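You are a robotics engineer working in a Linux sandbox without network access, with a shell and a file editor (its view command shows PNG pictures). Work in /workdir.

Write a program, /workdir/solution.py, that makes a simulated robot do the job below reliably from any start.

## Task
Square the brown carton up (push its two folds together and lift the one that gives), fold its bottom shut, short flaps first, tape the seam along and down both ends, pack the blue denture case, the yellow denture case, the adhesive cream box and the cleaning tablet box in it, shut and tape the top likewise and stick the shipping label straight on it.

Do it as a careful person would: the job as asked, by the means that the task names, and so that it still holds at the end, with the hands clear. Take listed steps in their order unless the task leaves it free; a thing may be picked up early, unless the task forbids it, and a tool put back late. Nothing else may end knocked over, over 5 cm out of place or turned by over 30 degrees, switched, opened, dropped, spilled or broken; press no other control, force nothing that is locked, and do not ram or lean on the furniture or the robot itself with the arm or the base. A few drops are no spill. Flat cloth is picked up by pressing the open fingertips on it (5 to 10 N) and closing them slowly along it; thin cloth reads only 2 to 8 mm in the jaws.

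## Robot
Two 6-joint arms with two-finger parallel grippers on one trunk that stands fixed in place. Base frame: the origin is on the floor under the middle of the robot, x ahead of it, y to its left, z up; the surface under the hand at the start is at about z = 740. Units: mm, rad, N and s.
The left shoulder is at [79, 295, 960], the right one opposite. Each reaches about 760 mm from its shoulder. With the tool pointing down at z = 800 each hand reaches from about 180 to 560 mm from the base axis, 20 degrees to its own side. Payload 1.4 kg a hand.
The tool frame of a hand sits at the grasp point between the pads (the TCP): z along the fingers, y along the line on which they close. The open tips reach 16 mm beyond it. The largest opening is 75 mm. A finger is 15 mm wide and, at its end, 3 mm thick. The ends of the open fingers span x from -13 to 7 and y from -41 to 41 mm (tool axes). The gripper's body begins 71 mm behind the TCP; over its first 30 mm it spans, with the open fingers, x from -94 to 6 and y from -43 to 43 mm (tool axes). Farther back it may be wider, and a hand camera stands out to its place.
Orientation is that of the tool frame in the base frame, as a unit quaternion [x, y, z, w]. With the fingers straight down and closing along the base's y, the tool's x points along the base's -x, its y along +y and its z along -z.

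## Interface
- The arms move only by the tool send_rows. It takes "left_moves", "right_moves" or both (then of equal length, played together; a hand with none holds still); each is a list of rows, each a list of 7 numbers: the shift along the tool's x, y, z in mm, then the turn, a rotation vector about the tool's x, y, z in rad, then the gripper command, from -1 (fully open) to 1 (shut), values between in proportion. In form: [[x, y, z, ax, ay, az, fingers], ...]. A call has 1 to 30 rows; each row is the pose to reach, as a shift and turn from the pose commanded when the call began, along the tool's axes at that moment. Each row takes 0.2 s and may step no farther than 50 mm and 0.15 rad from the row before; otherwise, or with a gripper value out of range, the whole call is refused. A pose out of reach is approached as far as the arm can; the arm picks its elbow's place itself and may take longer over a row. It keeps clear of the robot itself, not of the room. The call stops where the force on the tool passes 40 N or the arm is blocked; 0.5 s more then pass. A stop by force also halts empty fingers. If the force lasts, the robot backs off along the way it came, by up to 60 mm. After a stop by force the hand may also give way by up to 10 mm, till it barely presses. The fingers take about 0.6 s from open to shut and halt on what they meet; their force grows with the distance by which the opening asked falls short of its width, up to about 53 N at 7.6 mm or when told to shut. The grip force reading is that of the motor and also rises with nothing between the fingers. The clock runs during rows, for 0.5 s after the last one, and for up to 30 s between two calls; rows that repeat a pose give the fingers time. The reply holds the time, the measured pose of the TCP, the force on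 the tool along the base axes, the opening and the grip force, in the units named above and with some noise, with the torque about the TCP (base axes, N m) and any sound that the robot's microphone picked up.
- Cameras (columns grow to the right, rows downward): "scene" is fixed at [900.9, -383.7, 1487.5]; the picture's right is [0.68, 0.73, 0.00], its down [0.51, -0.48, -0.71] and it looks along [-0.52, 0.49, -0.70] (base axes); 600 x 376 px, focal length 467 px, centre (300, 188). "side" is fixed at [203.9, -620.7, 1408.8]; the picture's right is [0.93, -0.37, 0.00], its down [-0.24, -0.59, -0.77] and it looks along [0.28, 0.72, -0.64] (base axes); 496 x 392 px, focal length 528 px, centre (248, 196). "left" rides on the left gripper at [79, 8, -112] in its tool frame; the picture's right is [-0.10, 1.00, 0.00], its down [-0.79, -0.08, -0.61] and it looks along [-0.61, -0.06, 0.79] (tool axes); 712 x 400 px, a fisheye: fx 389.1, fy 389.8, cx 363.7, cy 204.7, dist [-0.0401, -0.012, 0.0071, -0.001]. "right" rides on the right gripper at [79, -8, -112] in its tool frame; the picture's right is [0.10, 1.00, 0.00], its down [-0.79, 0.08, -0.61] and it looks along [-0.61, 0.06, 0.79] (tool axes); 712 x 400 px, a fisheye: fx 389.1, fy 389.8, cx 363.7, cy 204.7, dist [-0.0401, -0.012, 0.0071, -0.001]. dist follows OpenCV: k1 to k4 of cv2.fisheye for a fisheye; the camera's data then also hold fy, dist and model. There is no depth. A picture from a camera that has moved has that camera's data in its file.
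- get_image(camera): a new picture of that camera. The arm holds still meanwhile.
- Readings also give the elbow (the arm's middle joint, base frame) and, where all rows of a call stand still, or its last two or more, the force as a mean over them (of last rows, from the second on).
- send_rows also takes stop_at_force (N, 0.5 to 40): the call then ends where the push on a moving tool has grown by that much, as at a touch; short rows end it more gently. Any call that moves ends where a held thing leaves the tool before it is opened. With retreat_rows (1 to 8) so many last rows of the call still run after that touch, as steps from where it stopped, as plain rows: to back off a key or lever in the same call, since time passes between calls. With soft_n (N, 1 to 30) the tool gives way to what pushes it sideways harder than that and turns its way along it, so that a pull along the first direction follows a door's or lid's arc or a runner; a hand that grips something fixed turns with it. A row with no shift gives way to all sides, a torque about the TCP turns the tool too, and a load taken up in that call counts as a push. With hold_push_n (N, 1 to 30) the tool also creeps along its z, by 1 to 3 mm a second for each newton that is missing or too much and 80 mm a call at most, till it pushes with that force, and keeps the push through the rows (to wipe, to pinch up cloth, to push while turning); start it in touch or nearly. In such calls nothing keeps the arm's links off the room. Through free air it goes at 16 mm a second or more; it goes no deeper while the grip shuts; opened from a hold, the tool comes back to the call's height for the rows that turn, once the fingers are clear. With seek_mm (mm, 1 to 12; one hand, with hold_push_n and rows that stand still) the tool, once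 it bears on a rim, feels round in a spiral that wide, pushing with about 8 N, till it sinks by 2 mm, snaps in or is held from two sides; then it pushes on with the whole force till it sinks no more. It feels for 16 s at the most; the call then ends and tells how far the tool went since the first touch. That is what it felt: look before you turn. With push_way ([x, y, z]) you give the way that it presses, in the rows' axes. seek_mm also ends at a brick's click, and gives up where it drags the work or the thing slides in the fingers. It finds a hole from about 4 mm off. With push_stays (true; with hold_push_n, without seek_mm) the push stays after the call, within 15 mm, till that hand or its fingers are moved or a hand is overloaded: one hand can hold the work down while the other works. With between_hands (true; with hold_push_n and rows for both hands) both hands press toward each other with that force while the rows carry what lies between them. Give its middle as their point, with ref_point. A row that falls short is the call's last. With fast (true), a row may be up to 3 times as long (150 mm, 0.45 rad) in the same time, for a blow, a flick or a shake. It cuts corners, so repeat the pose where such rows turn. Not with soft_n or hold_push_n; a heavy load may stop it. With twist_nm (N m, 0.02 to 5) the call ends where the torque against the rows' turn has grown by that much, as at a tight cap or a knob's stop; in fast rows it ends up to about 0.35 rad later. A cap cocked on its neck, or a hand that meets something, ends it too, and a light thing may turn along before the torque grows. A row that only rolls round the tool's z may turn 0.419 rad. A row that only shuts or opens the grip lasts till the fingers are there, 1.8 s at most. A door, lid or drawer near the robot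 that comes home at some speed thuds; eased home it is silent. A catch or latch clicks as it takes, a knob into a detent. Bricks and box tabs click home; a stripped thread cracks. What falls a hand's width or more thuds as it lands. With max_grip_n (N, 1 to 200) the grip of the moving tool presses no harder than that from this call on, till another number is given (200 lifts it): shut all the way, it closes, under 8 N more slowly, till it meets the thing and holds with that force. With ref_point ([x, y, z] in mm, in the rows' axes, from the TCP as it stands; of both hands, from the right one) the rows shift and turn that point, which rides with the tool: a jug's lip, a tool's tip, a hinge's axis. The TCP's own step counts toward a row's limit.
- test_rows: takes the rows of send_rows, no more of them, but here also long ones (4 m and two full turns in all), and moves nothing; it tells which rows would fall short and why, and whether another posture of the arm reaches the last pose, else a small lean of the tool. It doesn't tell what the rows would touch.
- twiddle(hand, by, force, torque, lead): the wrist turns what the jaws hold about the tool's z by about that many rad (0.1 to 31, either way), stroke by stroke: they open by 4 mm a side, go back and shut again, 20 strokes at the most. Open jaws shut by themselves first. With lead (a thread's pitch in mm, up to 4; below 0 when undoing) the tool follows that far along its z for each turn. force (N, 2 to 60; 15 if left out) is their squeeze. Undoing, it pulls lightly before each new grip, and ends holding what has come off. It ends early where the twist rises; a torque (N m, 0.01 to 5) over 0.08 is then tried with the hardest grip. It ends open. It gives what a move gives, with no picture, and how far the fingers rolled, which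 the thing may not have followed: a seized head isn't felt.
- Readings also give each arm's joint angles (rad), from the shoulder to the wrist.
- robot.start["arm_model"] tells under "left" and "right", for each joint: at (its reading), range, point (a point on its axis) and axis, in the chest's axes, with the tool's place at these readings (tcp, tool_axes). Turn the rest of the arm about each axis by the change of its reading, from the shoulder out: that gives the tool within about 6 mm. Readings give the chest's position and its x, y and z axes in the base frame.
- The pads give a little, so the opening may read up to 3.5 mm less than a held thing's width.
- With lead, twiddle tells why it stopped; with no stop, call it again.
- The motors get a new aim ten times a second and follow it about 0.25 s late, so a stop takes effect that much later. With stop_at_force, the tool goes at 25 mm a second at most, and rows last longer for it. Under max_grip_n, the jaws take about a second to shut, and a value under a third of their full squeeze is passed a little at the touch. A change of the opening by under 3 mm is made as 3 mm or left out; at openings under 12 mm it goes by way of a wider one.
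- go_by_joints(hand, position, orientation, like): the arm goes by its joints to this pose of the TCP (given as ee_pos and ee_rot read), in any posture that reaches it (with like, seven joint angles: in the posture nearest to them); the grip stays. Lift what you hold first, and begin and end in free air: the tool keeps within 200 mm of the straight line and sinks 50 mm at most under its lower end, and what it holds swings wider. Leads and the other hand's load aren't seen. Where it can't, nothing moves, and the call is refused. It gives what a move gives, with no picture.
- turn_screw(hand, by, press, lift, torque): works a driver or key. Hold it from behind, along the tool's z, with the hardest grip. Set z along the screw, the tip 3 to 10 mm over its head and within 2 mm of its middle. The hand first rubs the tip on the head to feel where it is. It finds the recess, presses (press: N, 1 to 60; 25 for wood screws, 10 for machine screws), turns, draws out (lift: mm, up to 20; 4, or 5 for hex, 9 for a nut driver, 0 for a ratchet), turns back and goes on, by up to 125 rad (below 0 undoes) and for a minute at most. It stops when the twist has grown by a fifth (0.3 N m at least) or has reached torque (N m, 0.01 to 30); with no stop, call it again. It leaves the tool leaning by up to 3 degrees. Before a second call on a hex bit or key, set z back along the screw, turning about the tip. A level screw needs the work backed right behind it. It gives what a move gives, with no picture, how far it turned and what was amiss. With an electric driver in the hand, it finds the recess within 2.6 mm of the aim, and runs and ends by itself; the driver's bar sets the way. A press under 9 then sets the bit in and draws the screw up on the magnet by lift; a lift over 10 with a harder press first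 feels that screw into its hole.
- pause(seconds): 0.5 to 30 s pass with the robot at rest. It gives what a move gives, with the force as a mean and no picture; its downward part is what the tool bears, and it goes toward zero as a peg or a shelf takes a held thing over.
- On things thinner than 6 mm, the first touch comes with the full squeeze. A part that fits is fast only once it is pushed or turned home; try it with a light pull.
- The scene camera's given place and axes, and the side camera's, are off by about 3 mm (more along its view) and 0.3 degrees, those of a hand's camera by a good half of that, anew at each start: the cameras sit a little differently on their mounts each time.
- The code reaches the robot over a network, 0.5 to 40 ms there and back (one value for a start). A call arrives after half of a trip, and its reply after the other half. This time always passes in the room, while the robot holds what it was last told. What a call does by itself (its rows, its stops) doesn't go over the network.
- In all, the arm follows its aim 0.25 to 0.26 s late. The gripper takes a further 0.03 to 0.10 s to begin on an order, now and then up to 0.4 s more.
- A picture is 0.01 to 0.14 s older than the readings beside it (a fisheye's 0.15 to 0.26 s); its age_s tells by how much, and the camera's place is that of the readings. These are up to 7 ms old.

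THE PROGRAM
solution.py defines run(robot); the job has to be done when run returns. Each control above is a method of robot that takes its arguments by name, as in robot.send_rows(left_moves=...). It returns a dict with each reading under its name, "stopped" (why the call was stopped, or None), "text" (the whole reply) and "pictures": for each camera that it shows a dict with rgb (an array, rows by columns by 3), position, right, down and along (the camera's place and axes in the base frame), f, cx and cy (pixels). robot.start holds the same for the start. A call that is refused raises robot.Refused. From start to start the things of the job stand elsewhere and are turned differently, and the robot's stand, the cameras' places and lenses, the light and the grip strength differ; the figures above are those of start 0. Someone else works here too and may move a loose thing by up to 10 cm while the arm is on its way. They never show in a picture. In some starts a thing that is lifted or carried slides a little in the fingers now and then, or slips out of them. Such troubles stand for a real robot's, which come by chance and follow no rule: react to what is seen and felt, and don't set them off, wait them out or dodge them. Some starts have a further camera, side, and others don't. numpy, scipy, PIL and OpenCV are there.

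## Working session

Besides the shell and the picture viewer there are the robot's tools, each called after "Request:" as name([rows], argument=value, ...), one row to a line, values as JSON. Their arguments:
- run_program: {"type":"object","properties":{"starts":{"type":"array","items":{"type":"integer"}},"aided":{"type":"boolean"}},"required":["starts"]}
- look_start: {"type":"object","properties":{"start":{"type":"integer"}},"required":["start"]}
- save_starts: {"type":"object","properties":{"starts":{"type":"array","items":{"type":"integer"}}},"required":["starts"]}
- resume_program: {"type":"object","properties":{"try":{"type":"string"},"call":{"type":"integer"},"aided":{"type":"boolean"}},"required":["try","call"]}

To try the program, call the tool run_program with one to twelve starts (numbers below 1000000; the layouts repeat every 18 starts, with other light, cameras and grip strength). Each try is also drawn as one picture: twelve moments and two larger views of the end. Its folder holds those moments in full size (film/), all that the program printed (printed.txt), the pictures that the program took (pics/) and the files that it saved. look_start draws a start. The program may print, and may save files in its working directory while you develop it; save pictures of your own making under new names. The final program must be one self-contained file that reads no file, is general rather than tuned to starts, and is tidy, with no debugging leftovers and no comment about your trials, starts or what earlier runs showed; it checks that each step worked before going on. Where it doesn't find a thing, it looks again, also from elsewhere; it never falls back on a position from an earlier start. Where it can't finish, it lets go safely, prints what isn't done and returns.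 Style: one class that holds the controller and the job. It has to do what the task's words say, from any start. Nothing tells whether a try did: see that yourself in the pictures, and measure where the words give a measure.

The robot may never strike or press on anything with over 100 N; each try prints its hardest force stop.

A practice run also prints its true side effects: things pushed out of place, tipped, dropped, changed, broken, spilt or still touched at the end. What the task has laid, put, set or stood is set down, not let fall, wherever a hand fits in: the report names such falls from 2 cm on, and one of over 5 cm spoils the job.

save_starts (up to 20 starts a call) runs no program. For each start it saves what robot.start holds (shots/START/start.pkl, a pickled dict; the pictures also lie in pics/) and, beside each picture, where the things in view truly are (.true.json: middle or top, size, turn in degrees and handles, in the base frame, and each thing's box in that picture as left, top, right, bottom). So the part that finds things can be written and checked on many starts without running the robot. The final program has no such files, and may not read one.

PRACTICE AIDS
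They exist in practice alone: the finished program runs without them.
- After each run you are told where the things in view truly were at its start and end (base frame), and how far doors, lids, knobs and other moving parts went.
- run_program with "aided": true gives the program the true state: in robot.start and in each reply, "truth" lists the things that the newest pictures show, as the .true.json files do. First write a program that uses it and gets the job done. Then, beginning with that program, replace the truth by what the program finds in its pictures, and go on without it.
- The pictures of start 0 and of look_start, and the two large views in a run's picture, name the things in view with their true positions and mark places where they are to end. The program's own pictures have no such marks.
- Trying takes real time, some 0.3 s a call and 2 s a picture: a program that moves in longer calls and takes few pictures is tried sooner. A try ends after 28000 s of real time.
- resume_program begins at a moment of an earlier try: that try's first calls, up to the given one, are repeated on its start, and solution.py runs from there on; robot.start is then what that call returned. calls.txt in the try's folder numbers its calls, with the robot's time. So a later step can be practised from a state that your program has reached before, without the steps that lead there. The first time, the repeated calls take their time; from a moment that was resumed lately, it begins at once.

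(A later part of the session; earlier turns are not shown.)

```bash
cd /workdir && cat f/60_gun.py f/80_label.py
```

```text
    # The tape gun

    def gun_reach(self, gun, *facings):
        """How much room the left hand has to take the gun those ways round."""
        grips = joined(*(withdrawn(within(gun, gun_grip(facing)), vec(0, 70)) for facing in facings))
        return self.gaps(self.spheres("left", grips, 55), self.room("gun"), table=TABLE - 20).min(-1)

    def take_gun(self, facing):
        def plan():
            if self.gun_reach(self.at["gun"], facing) < -8:
                raise RuntimeError("the tape gun is out of reach")
            return "left", 55, withdrawn(within(self.at["gun"], gun_grip(facing)), vec(70, 30, 0))

        for _ in range(4):
            _, path = self.approach("gun", plan)
            self.follow(15, left=row(path, [0, 1]))
            self.move(5, left=row(path, 2))
            self.show("at gun", "l", self.at["gun"])  #DEV
            self.jaws("left", 0)
            self.hold("left", "gun", shifted(inverse(gun_grip(facing)), (self.pose("left")[0] - self.goal["left"][0]) * EZ))
            self.follow(14, left=shifted(row(path, 2), 50 * EZ))
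            if self.grips("left"):
                return
            self.hold("left", None)
            self.move(left=row(path, 0))
            self.seek("gun")
        raise RuntimeError("the tape gun can't be taken")

    def check_gun(self, views):
        """Sees with the hand's own camera how far the gun has slid in the jaws, and with the other's how its roller has swung."""
        def seat(slid, sunk, swung):
            return within((vec(slid, 0, sunk), turn(EY, swung)), self.seat["left"])

        def seen(name, *off):
            return shape(name, within(self.pose("left"), seat(*off)))

        if not self.grips("left"):
            raise RuntimeError("the tape gun has left the jaws")
        own, other = ([{**view, "clear": view["clear nearby"]}] for view in views[:2])
        (slid, *_), quality = self.fit("gun", lambda *off: seen("gun", *off), (0, 0, 0), (12, 6, 12), own, [])
        slid *= quality > FAINT
        first = quality  #DEV
        (swung,), quality = self.fit("tape", lambda swung: seen("tape", slid, 0, swung), [0], [7], other, [])
        self.hold("left", "gun", seat(slid, 0, swung * (quality > FAINT)))
        g, t = within(self.pose("left"), self.seat["left"]), TRUTH.get("red tape gun")  #DEV
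        e0, e1 = ((vec(*t["centre"]) - g[0]) @ g[1], (vec(*t["handles"][0]) - g[0]) @ g[1]) if t else (EX, -EX)  #DEV
        say("  held", self.calls, slid, "q%d" % (100 * first), swung, "q%d" % (100 * quality), "true x", e0[0] - 2.4, "roller", e0[2] + (e0[2] - e1[2]) * 142 / (e0[0] - e1[0]))  #DEV

    def ready_gun(self):
        """Lays the gun where the left hand can take it the other way round, as it must for taping."""
        def score(*where):
            gun = within(self.bench, level(*where, SHAPES["gun"][1]))
            laid = spheres_at(gun, GUN_SPHERES)
            return least(self.gun_reach(gun, 1, -1), clearance(laid, self.room("gun")), self.on_bench(spheres_at(gun, GUN_SPHERES[3:])), 15) \
                + ((laid[0] - self.bench[0]) @ self.bench[1][:, 1]).min((-1, -2)) / 10

        if self.gun_home is None or self.gun_reach(self.at["gun"], 1) < -4:
            where, best = search(score, (-110, 80), (150, 340), (-90, -10))
            self.stage("gun rest %s %d" % (where, best))  #DEV
            self.take_gun(-1)
            self.gun_home = self.gun_home or self.at["gun"]
            self.lay("left", within(self.bench, level(*where, SHAPES["gun"][1])))

    def return_gun(self):
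        self.stage("return gun")  #DEV
        self.take_gun(-1)
        self.lay("left", self.gun_home)
        self.seek("gun")
        if apart(self.at["gun"], self.gun_home) > 25:
            raise RuntimeError("the tape gun isn't back in its place")

    def taping_room(self, carton, swing):
        """How much room the gun and the left arm have along the seam."""
        gun, room = gun_on(carton, *np.vstack(list(SEAM.values())).T[:3], swing), self.room("carton")
        return least(self.gaps(self.spheres("left", within(gun, gun_grip(1))), room).min(-1), clearance(spheres_at(gun, GUN_SPHERES), room))

    def taping_place(self):
        """A place for the carton, at which the left hand can draw the gun over it and the right hand can hold it."""
        room, high = self.room("carton"), self.at["carton"][0][2]
        taking = all_of(self.spheres("left", joined(*(within(self.at["gun"], gun_grip(facing)) for facing in (1, -1))), 55))

        def score(x, y, yaw, swing):
            place = level(x, y, yaw, high)
            holder = self.spheres("right", across_seam(place, vec(15, 15, -15), vec(-30, 92, 14), vec(60, 50, 0), vec(58, 38, 38)), 14)
            gaps = vec(self.taping_room(place, swing) + 5, self.gaps(holder, room).min(-1) + 12, self.carton_room(x, y, yaw),
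                       clearance(taking, [body(place, 100)])).clip(max=35)
            if len(x) == 1: say("   ", gaps[0])  #DEV
            return gaps.min(-1) + gaps.mean(-1) - (np.hypot(x - 390, y - 40) / 20 + abs(yaw - 28) / 5 + swing)[:, 0]

        where, best = search(score, (300, 500), (-120, 260), (0, 45), (0, 12), crowd=48, rounds=12)
        say("station", where, best); score(*where[:, None, None])  #DEV
        return level(*where[:3], high)

    def tape(self):
        """Draws the gun up the near end, along the seam and down the far end, and tips it there to cut.
        Tells how often the tape was heard to run on each of the three."""
        def gun(*where):
            swings = np.arange(13)
            swing = np.argmax(least(self.taping_room(self.at["carton"], swings[:, None]), 10) - swings / 2)
            self.swing = swing  #DEV
            return self.holding("left", gun_on(self.at["carton"], *where, swing))

        def roll(part):
            self.heard = ""
            for *where, along, up in SEAM[part]:
                self.press("left", self.at["carton"][1] @ vec(along, 0, up), within(self.seat["left"], (ROLLER, EYE))[0])
                self.follow(12 if along or up else 25, left=gun(*where))
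                self.show("tape", "l", self.at["carton"])  #DEV
            sounds.append(self.heard.replace("heard: ", "").replace("rip", "r").replace("snap", "S")); say("swing", self.swing) if self.swing and "end" in part else 0  #DEV
            return self.heard.count("rip")

        sounds = []  #DEV
        near = top = 0
        for spare in 2, 1, 0:
            self.travel("left", gun(*SEAM["near end"][0][:3]))
            self.settle("left", rounds=1)
            views = self.look()
            self.check_gun(views)
            self.spot_carton(views[1:])
            near, top = near + roll("near end"), top + roll("near top")
            if top > 1 and near >= spare:
                break
            self.relax("left")
            self.move(left=gun(vec(-40, -40, -135), vec(64, 85, 85), 85))
        else:
            raise RuntimeError("the tape doesn't stick")
        self.lift_off()
        top += roll("top")
        self.move(right=across_seam(self.at["carton"], -15, vec(100, 14), vec(50, 25)))
        self.follow(12, right=across_seam(self.at["carton"], -15, 14, 3))
        self.press("right", -11 * EZ, HEEL)
        self.settle("right", rounds=1)
        self.spot_carton(self.look("right", *self.offset))
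        far = roll("far end") + roll("cut")
        self.relax("left")
        self.move(left=gun(vec(114, 150, 150), vec(12, 12, 90), 58))
        self.lift_off()
        say("TAPED", " / ".join(sounds))  #DEV
        return vec(near, top, far)

    def close_end(self):
        """Shuts and tapes the upper end; goes over it again while tape is missing and more still sticks."""
        laid = 0
        for _ in range(3):
            self.ready_gun()
            self.shut_end()
            self.stage("take gun")  #DEV
            self.take_gun(1)
            self.stage("tape")  #DEV
            more = self.tape()
            laid += more
            self.lay("left", self.at["gun"])
            self.seek("carton")
            if self.upper.min() > 70 and all(laid >= ((2, 10, 2) if more.any() else (1, 7, 1))):
                return self.put_carton(self.at["carton"], np.full(4, 90))
        raise RuntimeError("the tape doesn't hold")

    # The label

    def plan_labelling(self, spot):
        """The right hand's ways to take the label by its free end and to lay it on the spot."""
        label, room = self.at["label"], self.room("label", "carton")

        def taking(pitch, yaw, side):
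            lifts = vec(80, 0, 0, 0, 25, 110) + sin(pitch) * vec(0, 0, 0, 21, 21, 0)
            return label_grip(shifted(label, times(lifts, EZ)), pitch + vec(15, 0, 0, 0, 15, 15), yaw, side, vec(30, 45, 0, -2, -5, -30))

        def laying(pitch, yaw, side):
            return label_grip(shifted(spot, times(vec(120, 70, 25, 8, 8), EZ)), pitch, yaw, side, vec(-70, -45, -8, 0, 50))

        def score(low, steep, *way):
            arm = self.spheres("right", taking(low, *way), 24)
            return least(self.gaps(arm, self.room("label")).min(-1), self.gaps(self.spheres("right", laying(steep, *way)), room).min(-1), 20) \
                - (low / 5 + abs(steep - 35) / 5 + abs(way[0]) / 6)[:, 0]

        (low, steep, *way), best = search(score, (0, 45), (30, 50), (-50, 50), (-1, 1))
        say("label", vec(low, steep, *way), best)  #DEV
        return "right", 24, taking(low, *way), laying(steep, *way)

    def label_at(self, pose, views):
        """How far from that pose the label is shifted and turned, and how well it shows there."""
        found = self.fit("label", lambda *off: shape("label", within(pose, level(*off, 0))), (0, 0, 0), (20, 20, 12), views, [])  #DEV
        say("   label at", found[0], "q%d" % (100 * found[1]))  #DEV
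        return self.fit("label", lambda *off: shape("label", within(pose, level(*off, 0))), (0, 0, 0), (20, 20, 12), views, [])

    def stick_label(self):
        """The right hand peels the label off and lays it on the carton; the left rubs it down."""
        self.stage("label")  #DEV
        room, spot = self.room("carton"), within(self.at["carton"], (vec(0, 0, 50), EYE))
        _, path, laying = self.approach("label", lambda: self.plan_labelling(spot))
        self.move(right=row(path, 1))
        self.settle("right")
        for _ in range(3):
            self.follow(12, right=row(path, [2, 3]))
            if self.jaws("right", 0) < 1.2:
                break
            self.jaws("right", 24)
            path = shifted(path, -7 * self.at["label"][1][:, 0])
            self.move(right=row(path, 2))
        self.lab("gripped", self.at["label"])  #DEV
        self.move(6, right=row(path, [4, 5]))
        self.lab("peeled", self.at["label"])  #DEV
        self.make_way("right", laying)
        self.travel("right", row(laying, 0))
        self.settle("right")
        if self.label_at(self.at["label"], self.look("left", *self.offset))[1] > SEEN:
            raise RuntimeError("the label stays on its feeder")
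        self.lab("over", spot)  #DEV
        for k in 1, 2, 3:
            self.follow(15, right=row(laying, k))
            self.lab("laying", spot)  #DEV
        still = [self.standing("right")]

        def rubbing(x, y, roll, along=vec(45, 0), up=0):
            return within(spot, tool_at(vec(along, 0, up), leaning(x, y, roll)))

        def score(*lean):
            return least(self.gaps(self.spheres("left", rubbing(*lean), 40), room, still).min(-1), 25) - abs(lean[0] / 3)[:, 0]

        lean, best = max((search(score, (-25, 25), (0, 0), (roll - 1, roll + 1), rounds=2) for roll in (0, 180)), key=lambda found: found[1])
        say("rub", lean, best)  #DEV
        self.travel("left", rubbing(*lean, 45, 30), 40)
        for along in 45, 20, -5, -30, -50:
            if along == -5:
                self.jaws("right", 10)
                self.move(5, right=row(laying, 4))
                self.lab("let go", spot)  #DEV
                self.move(right=withdrawn(self.goal["right"], 60))
                self.watch("right", spot[0], self.spheres("left", rubbing(*lean, vec(20, -50)), 40))
            self.move(left=rubbing(*lean, along, 15))
            self.settle("left", rounds=1)
            self.move(5, left=rubbing(*lean, along, -1))
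            self.press("left", -6 * EZ)
            self.settle("left", rounds=1)
            self.show("dab", "l", spot)  #DEV
            self.relax("left")
            self.move(left=rubbing(*lean, along, 15))
        self.load["label"] = within(inverse(self.at["carton"]), spot)
        views = self.seek("carton")
        (*_, askew), quality = self.label_at(within(self.at["carton"], self.load["label"]), views)
        self.lab("done", spot)  #DEV
        if quality < GLIMPSED or abs(askew) > 6:
            raise RuntimeError("the label isn't straight on the carton")
```

```bash
cd /workdir && cat f/70_pack.py f/dev0.py f/dev1.py x1.py r.sh
```

```text
    # Packing

    def plan_taking(self, name, room, freedom, rest, *bounds):
        """The best way to pick a box up and to do the rest. freedom limits how far the jaws are off its middle, lean, tilt and twist.
        Gives the room to spare, the hand, its opening and its path, and what rest gives besides its own room and its liking."""
        box, plans = within(self.at[name], HULLS[name][0]), []
        half, wide = box[2], min(75, 2 * box[2][1] + 14 + freedom[3])
        for hand, facing, flip in itertools.product(HANDS, (0, 180), (0, 180)):
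            def plan(along, lean, tilt, twist, *way):
                grip = tool_at(vec(along, 0, half[2] - 12 - abs(tilt) * half[1] / 90), turn(EY, lean) @ frame(-EZ, EY))
                path = within((box[0], box[1] @ turn(EZ, facing + twist) @ turn(EX, tilt)), grip)
                path = shifted(withdrawn(path, vec(60, 14, 0, 20)), times(vec(0, 0, 0, 45), EZ))
                arm = self.spheres(hand, path, wide)
                own = least(self.gaps(arm, room, table=TABLE - 5).min(-1) - 3, 3 * box_gap(arm, box)[:, 1:3].min((-1, -2)) - 9, 12)
                spare, liking, *more = rest(hand, arm, grip, flip, tilt, *way)
                return own + spare + liking - (abs(along) / 8 + abs(lean) / 20 + abs(tilt) / 4 + abs(twist) / 6)[:, 0], least(own, spare), path, *more

            if size((box[0] - vec(60, 300 * SIDE[hand], 0))[:2]) < 760:
                rival = max([-10] + [other[0] for other in plans])
                way, best = search(lambda *way: plan(*way)[0], *((-most, most) for most in freedom), *bounds, crowd=64, rounds=16, rival=rival)
                _, (spare,), *paths = plan(*way[:, None, None])
                plans.append((best, spare, hand, wide, *((places[0], axes[0]) for places, axes in map(rows, paths))))
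                if getattr(self, "loud", 0): say("    ", hand, facing, flip, way.round(), best, spare)  #DEV
        if not plans:
            raise RuntimeError(f"the {name} is out of reach")
        return max(plans, key=lambda plan: plan[0])[1:]

    def setting_room(self, hand, name, grip, laid, boxes):
        """The room to spare for a box that goes along a path, and for the hand that holds it."""
        arm = self.spheres(hand, within(laid, grip), GOODS[name][1] + 8)
        return least(3 * self.gaps(arm, boxes, table=TABLE - 5).min(-1) - 3, clearance(outline(laid, GOODS[name] / 2, 2), boxes) + 4, 12)

    def plan_packing(self, name):
        carton, (*slot, yaw, play), half, out = self.at["carton"], SLOTS[name], GOODS[name] / 2, np.linspace(0, 1, 6)
        boxes = self.room(name, "carton") + walls(carton)

        def rest(hand, arm, grip, flip, slant, tilt, pitch, slide, *entry):
            axes = turn(EZ, yaw + flip) @ spin(vec(tilt * (1 - out / 2), pitch, 0))
            low = np.maximum(apply(np.abs(axes), half)[..., 2] + 2, half[2] + (16 if slot[2] < -40 else 8))
            places = times(1 - out, vec(*slot) + times(slide, turn(EZ, yaw)[:, 0])) + times(out, vec(*entry, 135))
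            laid = within(carton, (places + times(low, EZ), axes))
            return self.setting_room(hand, name, grip, laid, boxes), 0, within(laid, grip), laid

        return self.plan_taking(name, self.room(name), (15, 45, 6, 12), rest, (-27, 27), (-10, 10), (-play, play), (-50, 50), (-30, 30))

    def plan_fetching(self, name):
        """A way to set a box down where a hand can take it from straight above."""
        room, half = self.room(name), GOODS[name] / 2

        def rest(hand, arm, grip, flip, tilt, u, v, yaw):
            laid = resting(within(self.bench, (vec(u, v, vec(2, 60)), EYE))[0], turn(EZ, yaw + flip) @ turn(EX, tilt / 2), half)
            above = np.max([self.gaps(self.spheres(either, (laid[0][:, :1], leaning(0, 0, yaw + vec(0, 180))), 75), room, table=0) for either in HANDS], (0, 2))
            spare = least(self.setting_room(hand, name, grip, laid, [grown(box, 12) for box in room]), self.on_bench(outline(laid, half, 2)))
            return spare, least(above, 25), within(laid, grip), laid

        return self.plan_taking(name, room, LOOSE_GRIP, rest, (-120, 150), (-340, 300), (-110, 110))

    def packing_place(self, name):
        """A place for the open carton between the arms, which leaves a hand room to take that box and lets it reach in."""
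        *slot, twist, _ = SLOTS[name]

        def rest(hand, arm, grip, flip, tilt, x, y, yaw):
            place, axes = level(x, y, yaw, self.at["carton"][0][2]), turn(EZ, twist + flip)
            laid = within(place, (slot + times(vec(30, 165), EZ), axes @ turn(EX, np.clip(slot @ axes[:, 1], -22, 22))))
            reach = self.spheres(hand, within(laid, (grip[0], frame(-EZ, EY))))[2].min(-1).clip(-20, 10)
            spare = least(self.carton_room(x, y, yaw), clearance(arm, [grown(body(place, 118), vec(0, 18, 0))]), 20)
            return spare, reach - 10 - (np.hypot(x - 340, y - 50) / 15 + abs(yaw - 39) / 4 + apart(place, self.at["carton"]) / 15)[:, 0], place

        return row(self.plan_taking(name, self.room(name, "carton"), LOOSE_GRIP, rest, (290, 480), (-160, 300), (10, 70))[-1], 0)

    def plan_box(self, name, needed):
        """The way into the carton if it has the needed room, else perhaps one to a better place; and which of them it is.
        The carton is moved first where that helps."""
        spare, *plan = self.plan_packing(name)
        say("plan", name, plan[0], spare)  #DEV
        if spare < 5:
            self.bring_carton(self.packing_place(name))
            self.open_wide()
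            spare, *plan = self.plan_packing(name)
            say("plan", name, plan[0], spare)  #DEV
        if spare < needed:
            easier, *other = self.plan_fetching(name)
            say("fetch", other[0], easier)  #DEV
            if easier > max(spare + 2, -16):
                return *other, False
        if spare < -12:
            raise RuntimeError(f"there is no room to take the {name}")
        return *plan, True

    def carry(self, name, needed):
        """Takes a box into the carton, or to a better place. Tells whether it was let go in the carton."""
        hand, taking, setting, laid, packing = self.approach(name, lambda: self.plan_box(name, needed))
        upper = np.arange(len(setting[0]) // 2, len(setting[0]))
        self.make_way(hand, row(setting, [-1, 0]))
        self.follow(20, **{hand: withdrawn(row(taking, 2), vec(55, 22))})
        self.move(5, **{hand: row(taking, 2)})
        self.settle(hand, rounds=1)
        self.show("at " + name, hand[0], self.at[name])  #DEV
        if self.behind(hand) > 12 or not GOODS[name][2] - 6 < self.jaws(hand, 0, max_grip_n=12) < GOODS[name][1] + 12:
            say("MISSED", self.now[hand + "_opening"])  #DEV
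            self.jaws(hand, 75, max_grip_n=200)
            self.move(**{hand: row(taking, 0)})
            return False
        say("width", self.now[hand + "_opening"])  #DEV
        self.hold(hand, name, within(inverse(row(setting, 0)), row(laid, 0)))
        self.move(8, **{hand: row(taking, 3)})
        if self.grips(hand):
            self.travel(hand, row(setting, -1))
        arrived = self.grips(hand)
        if arrived:
            self.settle(hand, rounds=1)
            if not (self.follow(30, **{hand: row(setting, upper[::-1])}) and self.move(9, **{hand: row(setting, 0)}) and self.behind(hand) < 22 - 2 * needed):
                self.move(12, **{hand: row(setting, upper)})
                raise RuntimeError(f"the {name} doesn't go down")
            self.show("down", hand[0], self.at["carton"])  #DEV
            self.peek(hand); say("     item", (EVER[name]["centre"] - row(laid, 0)[0]) @ self.at["carton"][1], EVER[name]["tilt"])  #DEV
            self.at[name] = level(*placing(row(laid, 0)), TABLE + SHAPES[name][1])
            self.jaws(hand, GOODS[name][1] + (8 if packing else 16))
            self.move(12, **{hand: setting})
        self.hold(hand, None)
        self.jaws(hand, GOODS[name][1] + 16, max_grip_n=200)
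        return arrived and packing

    def spot_inside(self, name, views):
        """Where a box best shows in the carton, in the carton's axes, and how well."""
        x, y, under, yaw, _ = SLOTS[name]

        def pose(*place):
            return level(*place, under + SHAPES[name][1])

        place, quality = self.fit(name, lambda *place: shape(name, within(self.at["carton"], pose(*place))), (x, y, yaw), (45, 35, 40), views, walls(self.at["carton"]))
        say("     in", place, "q%d" % (100 * quality))  #DEV
        return pose(*place), quality

    def pack(self):
        """The easiest of the three lower boxes goes in first; the last box lies on them."""
        self.open_wide()
        demands = {name: [-12, -12, -6, -3, 0, 3] for name in GOODS}
        while waiting := [name for name in GOODS if name not in self.load]:
            name = waiting[0] if len(waiting) < 3 else max(waiting[:-1], key=lambda name: self.plan_packing(name)[0])
            if not demands[name]:
                raise RuntimeError(f"the {name} can't be taken")
            self.stage(name)  #DEV
            packed = self.carry(name, demands[name].pop())
            pose, quality = self.spot_inside(name, self.seek("carton"))
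            if packed or quality > SEEN:
                self.load[name], self.things[name] = pose, []
            else:
                self.seek(name)
            say("  inside", *(((EVER[n]["centre"] - self.at["carton"][0]) @ self.at["carton"][1]).round() for n in self.load), [round(EVER[n]["tilt"]) for n in self.load])  #DEV


import pickle
np.set_printoptions(precision=1, suppress=True, linewidth=200)
DBG = open("dbg.txt", "w")
EVER = {}
TRUTH, LOG, STATES = {}, [], open("states.pkl", "wb")


def say(*a):
    print(*[round(float(k), 1) if isinstance(k, (float, np.floating)) else k for k in a], file=DBG, flush=True)


def true_frame(T):
    """Full pose from the truth: z toward the bottom flaps, and the shear."""
    shear = next((T[n]["now"] - 90 for n in ("left wall", "right wall") if n in T), 0)
    names = [n for w, s in (("left wall", "left"), ("brown carton", "front"), ("right wall", "right"), ("back wall", "back")) for n in (w, s + " bottom flap", s + " top flap")]
    ang = lambda k: [T[n]["now"] if n in T else 0 for n in names[k::3]]
    boxes = panels((np.zeros(3), EYE), shear, ang(1), ang(2))
    A, B = (np.array(v, float) for v in zip(*[(box[0], T[n]["centre"]) for n, box in zip(names, boxes) if n in T]))
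    R = Rotation.align_vectors(B - B.mean(0), A - A.mean(0))[0].as_matrix()
    return (B.mean(0) - R @ A.mean(0), R), shear, vec(*ang(1)), vec(*ang(2)), size((A - A.mean(0)) @ R.T - B + B.mean(0)).max()


def carton_error(T, pose, shear, upper):
    true, s, up, low, bad = true_frame(T)
    if true[1][:, 2] @ pose[1][:, 2] < 0:
        true, s, up = (true[0], true[1] @ turn(EX, 180)), -s, low[[0, 3, 2, 1]]
    if true[1][:, 0] @ pose[1][:, 0] < 0:
        true, up = (true[0], true[1] @ turn(EZ, 180)), up[[2, 3, 0, 1]]
    return [true[0].round(), round(heading(true[1][:, 0])), "err", (pose[0] - true[0]).round(), spun(pose[1] @ true[1].T).round(), "shear", s, "%+d" % round(shear - s), "flaps", up.round(), (upper - up).round()] + ["STALE"] * int(bad > 6)

    def noted(self, name, arguments):
        self.calls = getattr(self, "calls", 0) + 1
        pickle.dump((self.calls, pickle.dumps({"was": {k: v for k, v in self.now.items() if k not in ("pictures", "text")}, **{k: v for k, v in vars(self).items() if k not in ("robot", "now", "views", "was") and not callable(v)}})), STATES)
        STATES.flush()
        for t in self.now.get("truth") or []:
            old = EVER.get(t["name"])
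            if old and size(vec(*t["centre"]) - old["centre"]) > 12 and "label" not in t["name"].split()[1:] and "door" not in t["name"] and not any(n and n in t["name"] for n in (*self.held.values(), *self.load)) \
                    and ("carton" not in t["name"] or min(size(self.reading(h)[0] - t["centre"]) for h in HANDS) > 230 and name != "get_image"):
                say("MOVED", self.calls, t["name"], vec(*t["centre"]) - old["centre"], round(t["yaw"] - old["yaw"]), [round(size(self.reading(h)[0] - old["centre"])) for h in HANDS])
            TRUTH[t["name"].replace("brown carton ", "")] = EVER[t["name"].replace("brown carton ", "")] = t
        extra = [l for l in self.now["text"].split("\n") if l and not l.startswith(("time", "left_", "right_", "chest", "left joints", "right joints", "stops so far", "hardest press"))]
        if extra == ["heard: rip"]:
            print("rip%d" % self.calls, end=" ", file=DBG, flush=True)
        elif extra and name != "get_image":
            say("TEXT", self.calls, *extra)

    def show(self, tag="", hands="", ref=None):
        T = {t["name"].replace("brown carton ", ""): t for t in self.now.get("truth") or []}
        out = [self.calls, tag] + ["".join(w[0] for w in n.split()).replace("f", "F", n.startswith("front")) + "=%d" % t["now"] for n, t in sorted(T.items())
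                                   if "now" in t and "door" not in n and "back wall" != n != "right wall" and abs(t["now"]) > 1.5]
        if "inside" in T:
            out += [T["inside"]["top"], "%d" % T["inside"]["yaw"]]
        elif ref is not None:
            out += [((vec(*T[n]["centre"]) - ref[0]) @ ref[1]).round() for n in ("back wall", "brown carton") if n in T][:1]
        if "brown carton" in T:
            out += ["t%d" % T["brown carton"]["tilt"]]
        for h in HANDS:
            if h[0] in hands:
                p, R = self.pose(h)
                spot = self.push[h][1]
                G = EYE if ref is None else ref[1]
                out += ["|" + h[0], ((self.point(h, spot) - (0 if ref is None else ref[0])) @ G).round() + 0, "e", ((self.point(h, spot) - within(self.goal[h], (spot, EYE))[0]) @ G).round() + 0,
                        round(size(spun(R @ self.goal[h][1].T))), "F", (self.felt(h, spot) @ G).round() + 0]
        say(*out)

    def peek(self, *cameras):
        for camera in cameras or ("side", "scene"):
            if camera in self.robot.start["pictures"] or camera != "side" or True:
                try:
                    self.call("get_image", camera=camera)
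                except self.robot.Refused:
                    pass

    def stage(self, text):
        say("STAGE", getattr(self, "calls", 0), "%ds" % self.now["time"], text)

    def restore(self):
        vars(self).update(pickle.loads(SAVED))

    def lab(self, tag, ref):
        self.peek("side", "right")
        t = TRUTH.get("shipping label")
        if t: say("   label", (vec(*t["centre"]) - ref[0]) @ ref[1], wrap(t["yaw"] - heading(ref[1][:, 0]), 90), {k: v for k, v in t.items() if k in ("tilt", "foot_top_z", "size")})
        self.show(tag, "r", ref)

    def keep(self, view):
        if type(self.robot).__name__ == "Fake": return
        with open("views.pkl", "ab") as f:
            pickle.dump({**{k: v for k, v in view.items() if k not in ("planes", "rgb", "clear", "clear nearby")}, "png": cv2.imencode(".png", view["rgb"])[1], "clear": cv2.imencode(".png", view["clear"])[1],
                         "call": getattr(self, "calls", 0), "truth": self.now.get("truth")}, f)

    def judge(self, name, quality):
        T, out = TRUTH, []
        try:
            if name == "flat":
                f = T["front bottom flap"]; v = unit(vec(*f["axis"]) * (1, 1, 0)); u = np.cross(v, EZ); c = vec(*f["pivot"]) + 48 * u - 70 * v
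                out = [placing(self.at["carton"]) - vec(*c[:2], heading(u))]
            elif name == "carton":
                out = carton_error(T, self.at["carton"], self.shear, self.upper)
            else:
                t = T[{"label": "shipping label", "gun": "red tape gun"}.get(name, name)]
                e = placing(self.at[name]) - vec(*t["centre"][:2], t["yaw"]); e[2] = wrap(e[2], 90); out = [e]
        except (KeyError, ValueError) as e:
            pass
        say("  seen", self.calls if hasattr(self, "calls") else 0, name[:6], "q%d" % (100 * quality), *out)

    def felt(self, hand, spot=TIP):
        q, w = self.angles(hand), np.array([0.35, 1.0, 0.8, 0.09, 0.1, 0.08])
        torque = STIFFNESS * self.lag(hand)
        torque = torque - self.torque(hand, q, self.weight[hand]) - friction(q, torque) * self.drag[hand]
        return np.linalg.lstsq(jacobian(hand, q, spot)[:, :3] / w[:, None], torque / w, rcond=None)[0]


def run(robot):
    if "SAVED" in globals():
        b = Packer.__new__(Packer); b.restore(); b.robot, b.now = robot, {**b.was, **robot.start}
        if not hasattr(b, "held"):
            b.held, b.seat, b.load = {}, {}, {}
            for h in HANDS: b.hold(h, None)
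    else:
        b = Packer(robot)
    b.work()
#!/bin/bash
# r.sh first last [run call] : dev build of the job's steps first..last-1
cd /workdir; ./m.sh x1.py $3 $4; echo "FIRST, LAST = $1, $2" >> solution.py
```

```bash
cd /workdir && cat dg.py | head -30; python3 dg.py 089 84 79 | cut -c1-260; cat c.sh g.sh dry.sh ds.sh
```

```text
import sys,glob,re
short={"the carton doesn't come square":'Sq',"the carton doesn't stand on its end":'Up',"the long flaps don't stay folded":'|L',"the short flaps don't stay folded":'sh',"the carton doesn't get to its place":'mv',"the long flaps don't stay out":'sp',"long flaps":'lo',"hold":'ho',"take gun":'g',"tape":'t',"the carton doesn't turn over":'Tu',"blue denture case":'B',"yellow denture case":'Y',"cleaning tablet box":'T',"adhesive cream box":'C',"label":'La',"return gun":'rg','END':'END'}
for d in sorted(glob.glob('runs/%s_start*'%sys.argv[1]), key=lambda d:int(d.split('start')[1])):
    s=int(d.split('start')[1])
    if sys.argv[2:] and str(s) not in sys.argv[2:]: continue
    out=[]
    try: L=open(d+'/dbg.txt').read().split('\n')
    except OSError: print(s,'no dbg'); continue
    for l in L:
        l=re.sub(r'rip\d+ ','',l); w=l.split()
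        if not w: continue
        if w[0]=='STAGE':
            t=' '.join(w[3:]); out.append((short[t]+w[1]) if t in short else 'G'+w[1] if t.startswith('gun rest') else '\n   !!%s %s\n  '%(w[1],t))
        elif w[0]=='TAPED': out.append('<'+'/'.join(str(p.count('r'))+'S'*p.count('S') for p in l[6:].split('/'))+'>')
        elif w[0] in('MOVED','BLOCKED','MISSED','CRASH'):
            if w[0]=='MOVED' and 'carton' in l and out and 'carton' in out[-1] and 'MOVED' in out[-1]: continue
            out.append('{'+re.sub(r' +',' ',l)[:70]+'}')
        elif w[0]=='TEXT':
            t=re.sub(r'heard: (rip|snap)[a-z, ]*','',' '.join(w[2:])).strip()
            if t: out.append('{%s %s}'%(w[1],t[:70]))
    print('== %d (L%d):'%(s,s%18),*out)
== 79 (L7): Sq91 G147 Up169 |L192 sh192 mv192 sp210 lo254 ho309 g331 t344 <2/3/8/2/0S> Tu441 Tu470 sp498 T513 B542 mv542 B591 {603 heard: thud stopped in row 9 (left hand): the held thing left the tool} B620 Y650 mv650 {674 right hand out of reach, approached 
   !!1097 TROUBLE the left arm finds no way
   La1109 
   !!1149 TROUBLE the label isn't found
   La1160 
   !!1199 TROUBLE the label isn't found
   La1210 
   !!1249 TROUBLE the label isn't found
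   
   !!1253 FAILED the left arm finds no way
   rg1253 END1282
== 84 (L12): Sq90 {MOVED 138 brown carton [ -4. -17. 0.] -2 [293, 242]} G146 Up168 {171 left hand out of reach, approached as far as the arm can: row 16 (row } {173 left hand out of reach, approached as far as the arm can: row 1 (row 1} {BLOCKED 173 0.0} {174 
   !!175 TROUBLE a flap isn't in the jaws
   {181 left hand out of reach, approached as far as the arm can: row 20 (row } Up190 {193 left hand out of reach, approached as far as the arm can: row 1 (row 1} {BLOCKED 194 0.0} {195 left hand out of reach, approached as far as the arm can: row 3 (row 3} 
   !!196 TROUBLE a flap isn't in the jaws
   Up209 {212 left hand out of reach, approached as far as the arm can: row 16 (row } {214 left hand out of reach, approached as far as the arm can: row 1 (row 1} {BLOCKED 214 0.0} {215 left hand out of reach, approached as far as the arm can: row 1 (row 1} 
   !!216 TROUBLE a flap isn't in the jaws
   {220 left hand out of reach, approached as far as the arm can: row 7 (row 7} Up230 {233 left hand out of reach, approached as far as the arm can: row 18 (row } {235 left hand out of reach, approached as far as the arm can: row 1 (row 1} {BLOCKED 236 0.0} {2
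   !!238 TROUBLE a flap isn't in the jaws
   
   !!243 FAILED a flap isn't in the jaws
   rg243 END273
#!/bin/bash
# c.sh run start from to : dbg lines between two call numbers, short
./g.sh $1 $2 '1,$' 400 | awk -v a=$3 -v b=$4 '{ if (match($0, /^(rip[0-9]+ )*(STAGE |TEXT | seen | held |BLOCKED )?[0-9]+ /)) { s = substr($0, RSTART, RLENGTH); gsub(/rip[0-9]+ |[A-Za-z ]/, "", s); n = s + 0 } if (n >= a && n <= b) print }' | sed -E 's/ [a-zA-Z]+[fw]=(90|89)//g; s/ t90//; s/rip[0-9]+/r/g' | cut -c1-${5:-190}
#!/bin/bash
# g.sh run start [sed range] [width]
sed -E 's/  +/ /g; s/\.0([], ])/\1/g; s/\.([] ])/\1/g; s/\[ /[/g; s/ \]/]/g; s/, / /g; s/-0([] ])/0\1/g' /workdir/runs/$1_start$2/dbg.txt | sed -n "${3:-1,\$}p" | cut -c1-${4:-220}
#!/bin/bash
# dry.sh first last layouts... : plans offline in a copy, output in dry/N.txt
cd /workdir; rm -rf /tmp/dry; mkdir -p /tmp/dry; cp solution.py lib.py fake.py t_dry.py bench.pkl /tmp/dry; ln -s /workdir/shots /tmp/dry/shots; cd /tmp/dry
a=$1; b=$2; shift; shift
echo $@ | tr ' ' '\n' | OMP_NUM_THREADS=1 OPENBLAS_NUM_THREADS=1 xargs -P ${P:-2} -I{} sh -c "nice python3 -c 'from t_dry import *; dry({}, $a, $b)' > /workdir/dry/{}.txt 2>&1"
#!/bin/bash
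cd /workdir; for n in ${@:-$(seq 0 17)}; do echo -n "$n: "; python3 - $n <<'P'
import sys,re
out=[]; L=open('dry/%s.txt'%sys.argv[1]).read().split('\n'); h=[]; pair=[]
for l in L:
    w=l.split()
    if not w or w[:2]==['label','at']: continue
    if w[0]=='hoist': h.append(float(w[-1]))
    elif w[0]=='pair':
        pair.append(float(w[-1]))
        if len(pair)%4==0 and min(pair[-2:])<4: out.append('pair%d:%d'%(len(pair)//4,min(pair[-2:])))
    elif w[0]=='set': out.append('C%s%d'%(w[-2][0],float(w[-1])))
    elif w[0] in('squaring','station','long','second','pinch','label','rub') and float(w[-1])<5: out.append(w[0]+':'+w[-1])
    elif w[0]=='plan': out.append(w[1][:2]+w[-2][0].upper()+':%d'%float(w[-1]))
    elif w[0]=='fetch': out.append('f%s:%d'%(w[1][0].upper(),float(w[-1])))
    elif w[0]=='travel': out.append('T%s%s'%(w[1][0],w[2])+re.sub(r'\.? +',',',l[l.index('['):]))
    elif 'TROUBLE' in l or 'Error' in l: out.append('!'+' '.join(w[4:] if 'TROUBLE' in l else w))
print('hoist:%d'%max(h+[-20]),*out, '' if 'return gun' in ' '.join(L) else 'UNFINISHED')
P
done
```

```bash
cd /workdir && cat t_dry.py; cat fake.py; cat t_ov.py; cat t_pic.py
```

```text
"""Plans the whole job on true layouts, with an ideal robot and perfect sight."""
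from lib import *
import time
def ideal(s):
    b = layout(s); r = b.robot
    b.spot = lambda name, v: b.put(name, b.at[name]) or True; b.look = lambda *a: [{'clear nearby': 0}] * 2; r.text = 'heard: rip'; b.noted = lambda *a: setattr(b, 'calls', 0)
    b.spot_carton = lambda v: True; b.fit = lambda name, model, guess, *a: (vec(*guess), 0.6); b.show = b.lab = b.peek = lambda *a: None
    def square(h):
        flat = flat_under(*b.at['carton'][0][:2], heading(-b.at['carton'][1][:, 2])); _, place, slide, _ = b.plan_squaring(flat); b.shear = 0
        b.put_carton(lying(within(place, (-slide * EY, EYE)), 90))
    b.square = square; tape = b.tape; b.tape = lambda: tape() + 10
    for n in GOODS: S.EVER[n] = dict(centre=np.zeros(3), tilt=0)
    b.point = lambda hand, spot=TIP: within(b.goal[hand], (spot, EYE))[0]; b.behind = lambda h: 0; b.correct = lambda h: None; b.press = lambda *a: None
    return b
def dry(s, first=1, last=11):
    b = ideal(s)
    for k in range(first, min(last, 10)):
        pickle.dump({k: v for k, v in vars(b).items() if not callable(v)}, open('/workdir/dry/%d_%d.pkl' % (s, k), 'wb'))
        S.FIRST, S.LAST = k, k + 1 + (k == 9 and last > 10); b.work()
    return b
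def moment(s, k):
    b = ideal(s); vars(b).update(pickle.load(open('/workdir/dry/%d_%d.pkl' % (s, k), 'rb'))); return b
def why(b, hand, path, opening, without=(), extra={}):
    sp = b.spheres(hand, path, opening); q = motor_angles(hand, rows(path), b.error[hand])[0]
    out = {'margin': (sp[2].min(), q[sp[2].argmin()].round()), 'table': ((sp[0][..., 2] - sp[1]).min() - TABLE, '')}
    for n, bs in {**b.things, 'trunk': TRUNK, **extra}.items():
        if bs and n not in without:
            g = np.array([box_gap(sp, x) for x in bs]); k = np.unravel_index(g.argmin(), g.shape); out[n] = (g.min(), 'box %d row %d sph %d' % (k[0], k[-2], k[-1]))
    print(hand, *['%s %.1f %s;' % (n[:8], *v) for n, v in sorted(out.items(), key=lambda t: t[1][0])[:5]])
if __name__ == '__main__':
    for s in map(int, sys.argv[1:]):
        t = time.time(); print('start', s); b = dry(s); print(round(time.time() - t), 's real', round(b.robot.t), 's sim')
"""An ideal robot for offline use."""
import sys, json, time, pickle, numpy as np
from scipy.spatial.transform import Rotation as Rot
class Fake:
    Refused = KeyError
    def __init__(s, start=5):
        s.start = pickle.load(open('shots/%d/start.pkl' % start, 'rb'))
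        s.P = {h: (np.array(s.start[h + '_ee_pos']), Rot.from_quat(s.start[h + '_ee_rot']).as_matrix()) for h in ('left', 'right')}; s.truth = []; s.t = 0
    def reply(s):
        import solution as S
        r = dict(stopped=None, text=getattr(s, "text", ""), pictures=s.start['pictures'], truth=s.truth, time=s.t)
        for h, (p, R) in s.P.items():
            r.update({h + "_ee_pos": list(p), h + "_ee_rot": list(Rot.from_matrix(R).as_quat()), h + "_opening": 31.0, h + "_grip_force": 0, h + "_contact_force": [0, 0, 0],
                      h + "_joint angles": np.insert(np.radians(S.solve(h, (p, R))[0]), 2, 0)})
        return r
    def send_rows(s, left_moves=None, right_moves=None, **k):
        s.t += 0.5 + 0.2 * len(left_moves or right_moves)
        for h, m in (("left", left_moves), ("right", right_moves)):
            if m:
                a = np.vstack([np.zeros(7), m]); assert len(m) <= 30 and np.linalg.norm(np.diff(a[:, :3], axis=0), axis=1).max() < 50
                assert (Rot.from_rotvec(a[1:, 3:6]) * Rot.from_rotvec(a[:-1, 3:6]).inv()).magnitude().max() < .15
                p, R = s.P[h]; s.P[h] = p + R @ m[-1][:3], R @ Rot.from_rotvec(m[-1][3:6]).as_matrix()
        return s.reply()
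    def go_by_joints(s, hand, position, orientation, **k):
        s.P[hand] = np.array(position), Rot.from_quat(orientation).as_matrix(); return s.reply()
    def pause(s, seconds): s.t += seconds; return s.reply()
    def get_image(s, **k): return s.reply()
from t_dry import *
ims=[]
for a in sys.argv[1:]:
    s,k=map(int,a.split(':')); b=moment(s,k)
    ims.append(top({**b.things,'t':TRUNK}, text=a, x=(0,760), y=(-380,620), mm=2))
sheet(ims,3)
"""t_pic.py cols scale run:call[:x0,y0,x1,y1] ... pictures by call number"""
import sys,glob,cv2,numpy as np
ims=[]
for a in sys.argv[3:]:
    run,n,*crop=a.split(':'); calls=[int(l.split()[0]) for l in open('runs/%s/calls.txt'%run) if 'get_image' in l]
    im=cv2.imread(sorted(glob.glob('runs/%s/pics/*.png'%run),key=lambda p:int(p.split('/')[-1].split('_')[0]))[calls.index(int(n))-len(calls)])
    if crop:
        x0,y0,x1,y1=map(int,crop[0].split(',')); im=cv2.resize(im[y0:y1,x0:x1],None,fx=400/(y1-y0),fy=400/(y1-y0),interpolation=cv2.INTER_CUBIC)
    ims.append(im)
cols=int(sys.argv[1]); h,w=max(i.shape[0] for i in ims),max(i.shape[1] for i in ims); out=np.zeros((h*-(-len(ims)//cols),w*cols,3),np.uint8)
for k,i in enumerate(ims): out[k//cols*h:k//cols*h+i.shape[0],k%cols*w:k%cols*w+i.shape[1]]=i
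cv2.imwrite('v/a.png',cv2.resize(out,None,fx=float(sys.argv[2]),fy=float(sys.argv[2]),interpolation=cv2.INTER_AREA))
```

```bash
cd /workdir && ./c.sh 089 79 540 760 230 | grep -v "^ seen.*carton" | head -90
```

```text
 in [-27.3 45 7.6] q75
 inside [-27 41 -27] [6]
STAGE 542 836s blue denture case
plan blue denture case left -20.7
STAGE 542 836s the carton doesn't get to its place
set [433.5 -10.4 28.3] left 24.9
547 gripped btf=-15 Ftf=-14 [427 11 748] 6 |l [419 87 870] e [-1 0 -4] 1 F [0 1 3]
550 set btf=-15 Ftf=-14 |l [395 61 870] e [-1 2 -3] 1 F [1 0 2]
plan blue denture case left -20.7
fetch left 5.4
 seen 562 blue d q95 [3.4 -3.7 -1.7]
567 at blue denture case btf=-15 Ftf=-14 [198 -241 32] |l [9 1 1] e [0 1 0] 0 F [0 0 0]
width 62.4
573 down btf=-15 Ftf=-14 [0 -67 -1] |l [228 162 -26] e [2 -2 0] 0 F [0 0 1]
 item [-0.4 3.4 1.6] 7
 in [113.3 32.5 66.8] q-2
 seen 591 blue d q96 [2.6 -3.6 -1.4]
 inside [-25 41 -27] [6]
STAGE 591 910s blue denture case
plan blue denture case left 8.4
 seen 594 blue d q92 [3.3 -4 0.5]
600 at blue denture case btf=-15 Ftf=-14 [432 -4 748] 29 |l [5 2 4] e [-3 1 -1] 0 F [0 0 1]
width 58.0
TEXT 603 heard: thud stopped in row 9 (left hand): the held thing left the tool; the commanded pose is now the measured one
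 in [112 25.2 65.7] q-2
 seen 620 blue d q80 [6.9 -3.5 -13.3]
 inside [-25 41 -27] [6]
STAGE 620 968s blue denture case
plan blue denture case left 10.2
 seen 623 blue d q77 [-4.6 -11.9 -10.4]
629 at blue denture case btf=-15 Ftf=-14 [432 -4 748] 29 |l [12 -2 6] e [-2 -2 0] 1 F [0 0 1]
width 35.9
639 down btf=-15 Ftf=-14 [431 -3 748] 29 |l [49 35 -1] e [-2 1 2] 0 F [0 0 1]
 item [-4 17.7 9] 71
 in [71.3 35.7 86.4] q84
 inside [-26 42 -27] [56 32 -15] [6 90]
STAGE 650 1034s yellow denture case
plan yellow denture case left -60.5
STAGE 650 1034s the carton doesn't get to its place
set [432 -41.1 27.5] left 25.0
655 gripped btf=-15 Ftf=-17 |l [396 65 871] e [1 1 -3] 0 F [0 -1 -1]
658 set btf=-15 Ftf=-17 [427 -37 748] 28 |l [393 32 870] e [-1 1 -3] 1 F [0 0 3]
plan yellow denture case left -59.3
fetch right -1.5
 seen 670 yellow q80 [12.1 0.8 0.6]
TEXT 674 right hand out of reach approached as far as the arm can: row 3 (row 3: the arm is stretched; short by 6 mm and 0 rad)
676 at yellow denture case btf=-15 Ftf=-16 [-6 -211 32] |r [-15 9 14] e [-8 19 20] 5 F [1 -3 0]
MISSED 74.9
 in [-52.5 19.1 16.3] q45
 seen 692 yellow q96 [3.6 -4.5 1.6]
 inside [-24 41 -27] [57 32 -15] [6 90]
STAGE 692 1102s yellow denture case
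plan yellow denture case left -51.1
plan yellow denture case left -51.1
fetch right 0.7
 seen 695 yellow q87 [9.7 -1 1.4]
700 at yellow denture case btf=-15 Ftf=-16 [427 -37 748] 28 |r [-12 10 15] e [1 8 14] 2 F [-1 2 -3]
MISSED 74.9
MOVED 702 yellow denture case [-14 -1 0] -7 [267 68]
 in [-53.4 16.4 1.2] q49
 seen 716 yellow q96 [3.7 -5.3 -0.1]
 inside [-24 41 -27] [57 33 -15] [6 90]
STAGE 716 1146s yellow denture case
plan yellow denture case right -9.3
STAGE 716 1146s the carton doesn't get to its place
set [431.9 -32.3 42.9] left 25.0
721 gripped btf=-15 Ftf=-15 [428 -40 748] 27 |l [391 27 872] e [-2 -2 -1] 0 F [0 1 2]
724 set btf=-15 Ftf=-16 [431 -28 748] 43 |l [377 27 872] e [0 1 -1] 0 F [1 -1 -1]
plan yellow denture case right -9.5
fetch right 5.4
 seen 736 yellow q89 [8.7 -2.7 -0.1]
741 at yellow denture case btf=-15 Ftf=-16 [431 -28 748] 43 |r [1 4 4] e [0 4 3] 1 F [0 1 -1]
width 63.7
747 down btf=-15 Ftf=-16 [431 -28 748] 43 |r [-192 -145 -24] e [3 -3 2] 1 F [0 0 1]
 item [-3 3.7 2.1] 7
 in [-57.5 4.8 -0.2] q30
```

```bash
cd /workdir && python3 t_ov.py 7:7 12:3 12:1 && cat lib.py | head -70
```

```text
"""Loads the dev build for offline tests."""
import sys, subprocess, json
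import fake
import solution as S
from solution import *
S.DBG = sys.stdout
def packer(s=5):
    return Packer(fake.Fake(s))
def views(run):
    import glob, pickle
    f, out = open(glob.glob('runs/%s/views.pkl' % run)[0], 'rb'), []
    try:
        while True:
            v = pickle.load(f); v['rgb'] = cv2.imdecode(v.pop('png'), 1); v['clear'] = cv2.imdecode(v['clear'], 0)
            v['planes'] = cv2.split(sharpened(v['rgb'])); out.append(v)
            v['T'] = {t['name'].replace('brown carton ', ''): t for t in v.pop('truth') or []}
    except EOFError:
        return out
def draw(v, boxes=(), scale=1):
    im = cv2.resize((v['rgb'] * (0.55 + 0.45 * v['clear'][..., None]) + (1 - v['clear'][..., None]) * vec(0, 0, 50)).astype(np.uint8), None, fx=scale, fy=scale, interpolation=cv2.INTER_CUBIC)
    for box in boxes:
        C = within(box[:2], (CORNERS * box[2], EYE))[0]
        for i in range(8):
            for k in (1, 2, 4):
                if not i & k: cv2.polylines(im, [(((to_pixels(v, np.linspace(C[i], C[i | k], 9)) + .5) * scale - .5).clip(-3000, 3000) * 8).astype(np.int32)], False, (0, 255, 0), 1, cv2.LINE_AA, 3)
    return im
def states(run):
    import glob, pickle
    f, out = open(glob.glob('runs/%s*/states.pkl' % run)[0], 'rb'), {}
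    try:
        while True:
            n, s = pickle.load(f); out[n] = pickle.loads(s)
    except EOFError:
        return out
def truth(s):
    import glob
    T = {}
    for f in glob.glob('shots/%d/pics/*.true.json' % s):
        t = json.load(open(f))
        for x in (t if isinstance(t, list) else t['things']): T[x['name'].replace('brown carton ', '')] = x
    return T
def flat_of(T):
    f = T['front bottom flap']; v = vec(*f['axis']) * (1, 1, 0); v = unit(v); u = np.cross(v, EZ); c = vec(*f['pivot']) + 48 * u - 70 * v; c[2] = 740
    return c, turn(EZ, heading(u))
def layout(s):
    import pickle
    b = packer(s); T = truth(s); flat = flat_of(T); b.bench = pickle.load(open('bench.pkl', 'rb'))[s]
    for n in GOODS: b.put(n, (vec(*T[n]['centre']), turn(EZ, T[n]['yaw'])))
    L = T['shipping label']; R = turn(EZ, L['yaw']); d = R[:, 1] * np.sign(R[:, 1] @ flat[1][:, 0])
    b.put('label', (vec(*L['centre']), turn(EZ, heading(d))))
    g = T.get('red tape gun'); b.put('gun', (vec(*g['centre']), turn(EZ, g['yaw'])) if g else within(b.bench, (vec(45, 282, 29), turn(EZ, 5))))
    b.things.update({n: [within(b.bench, x)] for n, x in FURNITURE.items()})
    b.put_carton(lying(flat, 2))
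    return b
def shot(s):
    import pickle
    return pickle.load(open('shots/%d/start.pkl' % s, 'rb'))
def sheet(ims, cols, path='v/a.png', scale=1):
    h, w = max(i.shape[0] for i in ims), max(i.shape[1] for i in ims); out = np.zeros((h * -(-len(ims) // cols), w * cols, 3), np.uint8)
    for k, i in enumerate(ims): out[k // cols * h:k // cols * h + i.shape[0], k % cols * w:k % cols * w + i.shape[1]] = i
    cv2.imwrite(path, cv2.resize(out[..., ::-1], None, fx=scale, fy=scale, interpolation=cv2.INTER_AREA))
def rect(view, pose, u=(-300, 700), v=(-700, 500), mm=3, z=0):
    U, V = np.meshgrid(np.arange(u[1], u[0], -mm), np.arange(v[1], v[0], -mm), indexing='ij')
    px = to_pixels(view, within(pose, (vec(U, V, z), EYE))[0]).astype(np.float32)
    return cv2.remap(view['rgb'], px[..., 0], px[..., 1], cv2.INTER_LINEAR)
def top(boxes, spheres=(), text='', x=(100, 800), y=(-400, 700), mm=2.2):
    im = np.full((int((x[1] - x[0]) / mm), int((y[1] - y[0]) / mm), 3), 255, np.uint8)
    px = lambda p: np.int32(vec(y[1] - p[..., 1], x[1] - p[..., 0]) / mm)
    for k in range(-400, 801, 100):
        cv2.line(im, px(vec(k, -400)).tolist(), px(vec(k, 700)).tolist(), (225, 225, 225)); cv2.line(im, px(vec(0, k)).tolist(), px(vec(900, k)).tolist(), (225, 225, 225) if k else (150, 150, 150))
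```

View /workdir/v/a.png

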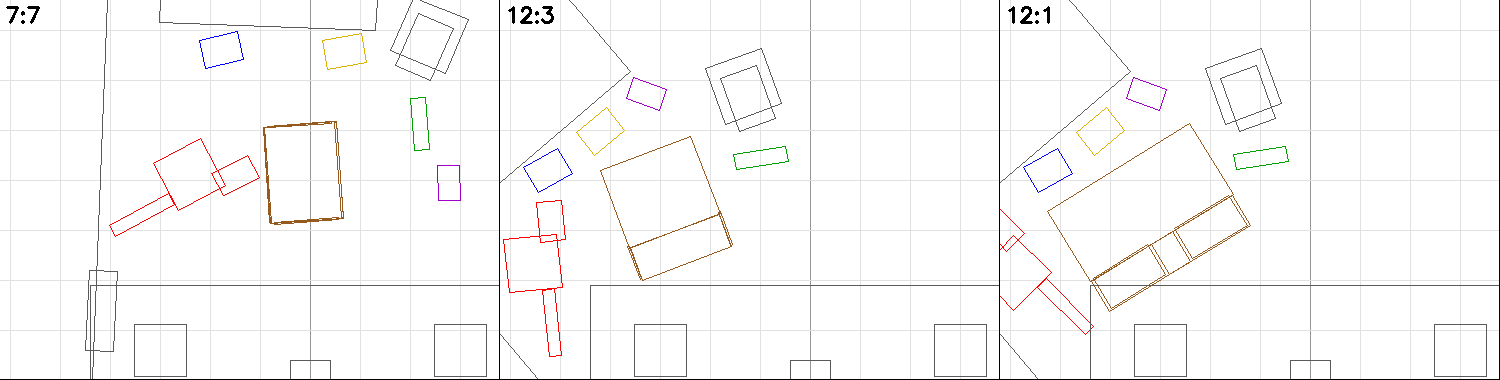

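```bash
cd /workdir && ./c.sh 089 79 760 860 230 | grep -v "^ seen.*carton" | grep -E "inside|item|plan|STAGE|width" | head -40; cat runs/089_start79/printed.txt | tail -20 | cut -c1-300
```

```text
 inside [-24 38 -27] [57 29 -15] [6 90]
STAGE 765 1229s yellow denture case
plan yellow denture case right 11.2
width 57.7
 item [1 5.7 3] 15
 inside [-24 40 -27] [58 31 -15] [-27 -26 -26] [6 90 0]
STAGE 795 1276s adhesive cream box
plan adhesive cream box right 12.0
width 28.9
 item [0 2.6 3.6] 10
 inside [-22 41 -27] [60 31 -15] [-23 -26 -26] [-12 5 3] [6 90 5 6]
STAGE 824 1329s the long flaps don't stay folded
STAGE 824 1329s the short flaps don't stay folded
STAGE 824 1329s the carton doesn't get to its place
Not done, as the left arm finds no way: sticking the label on
```

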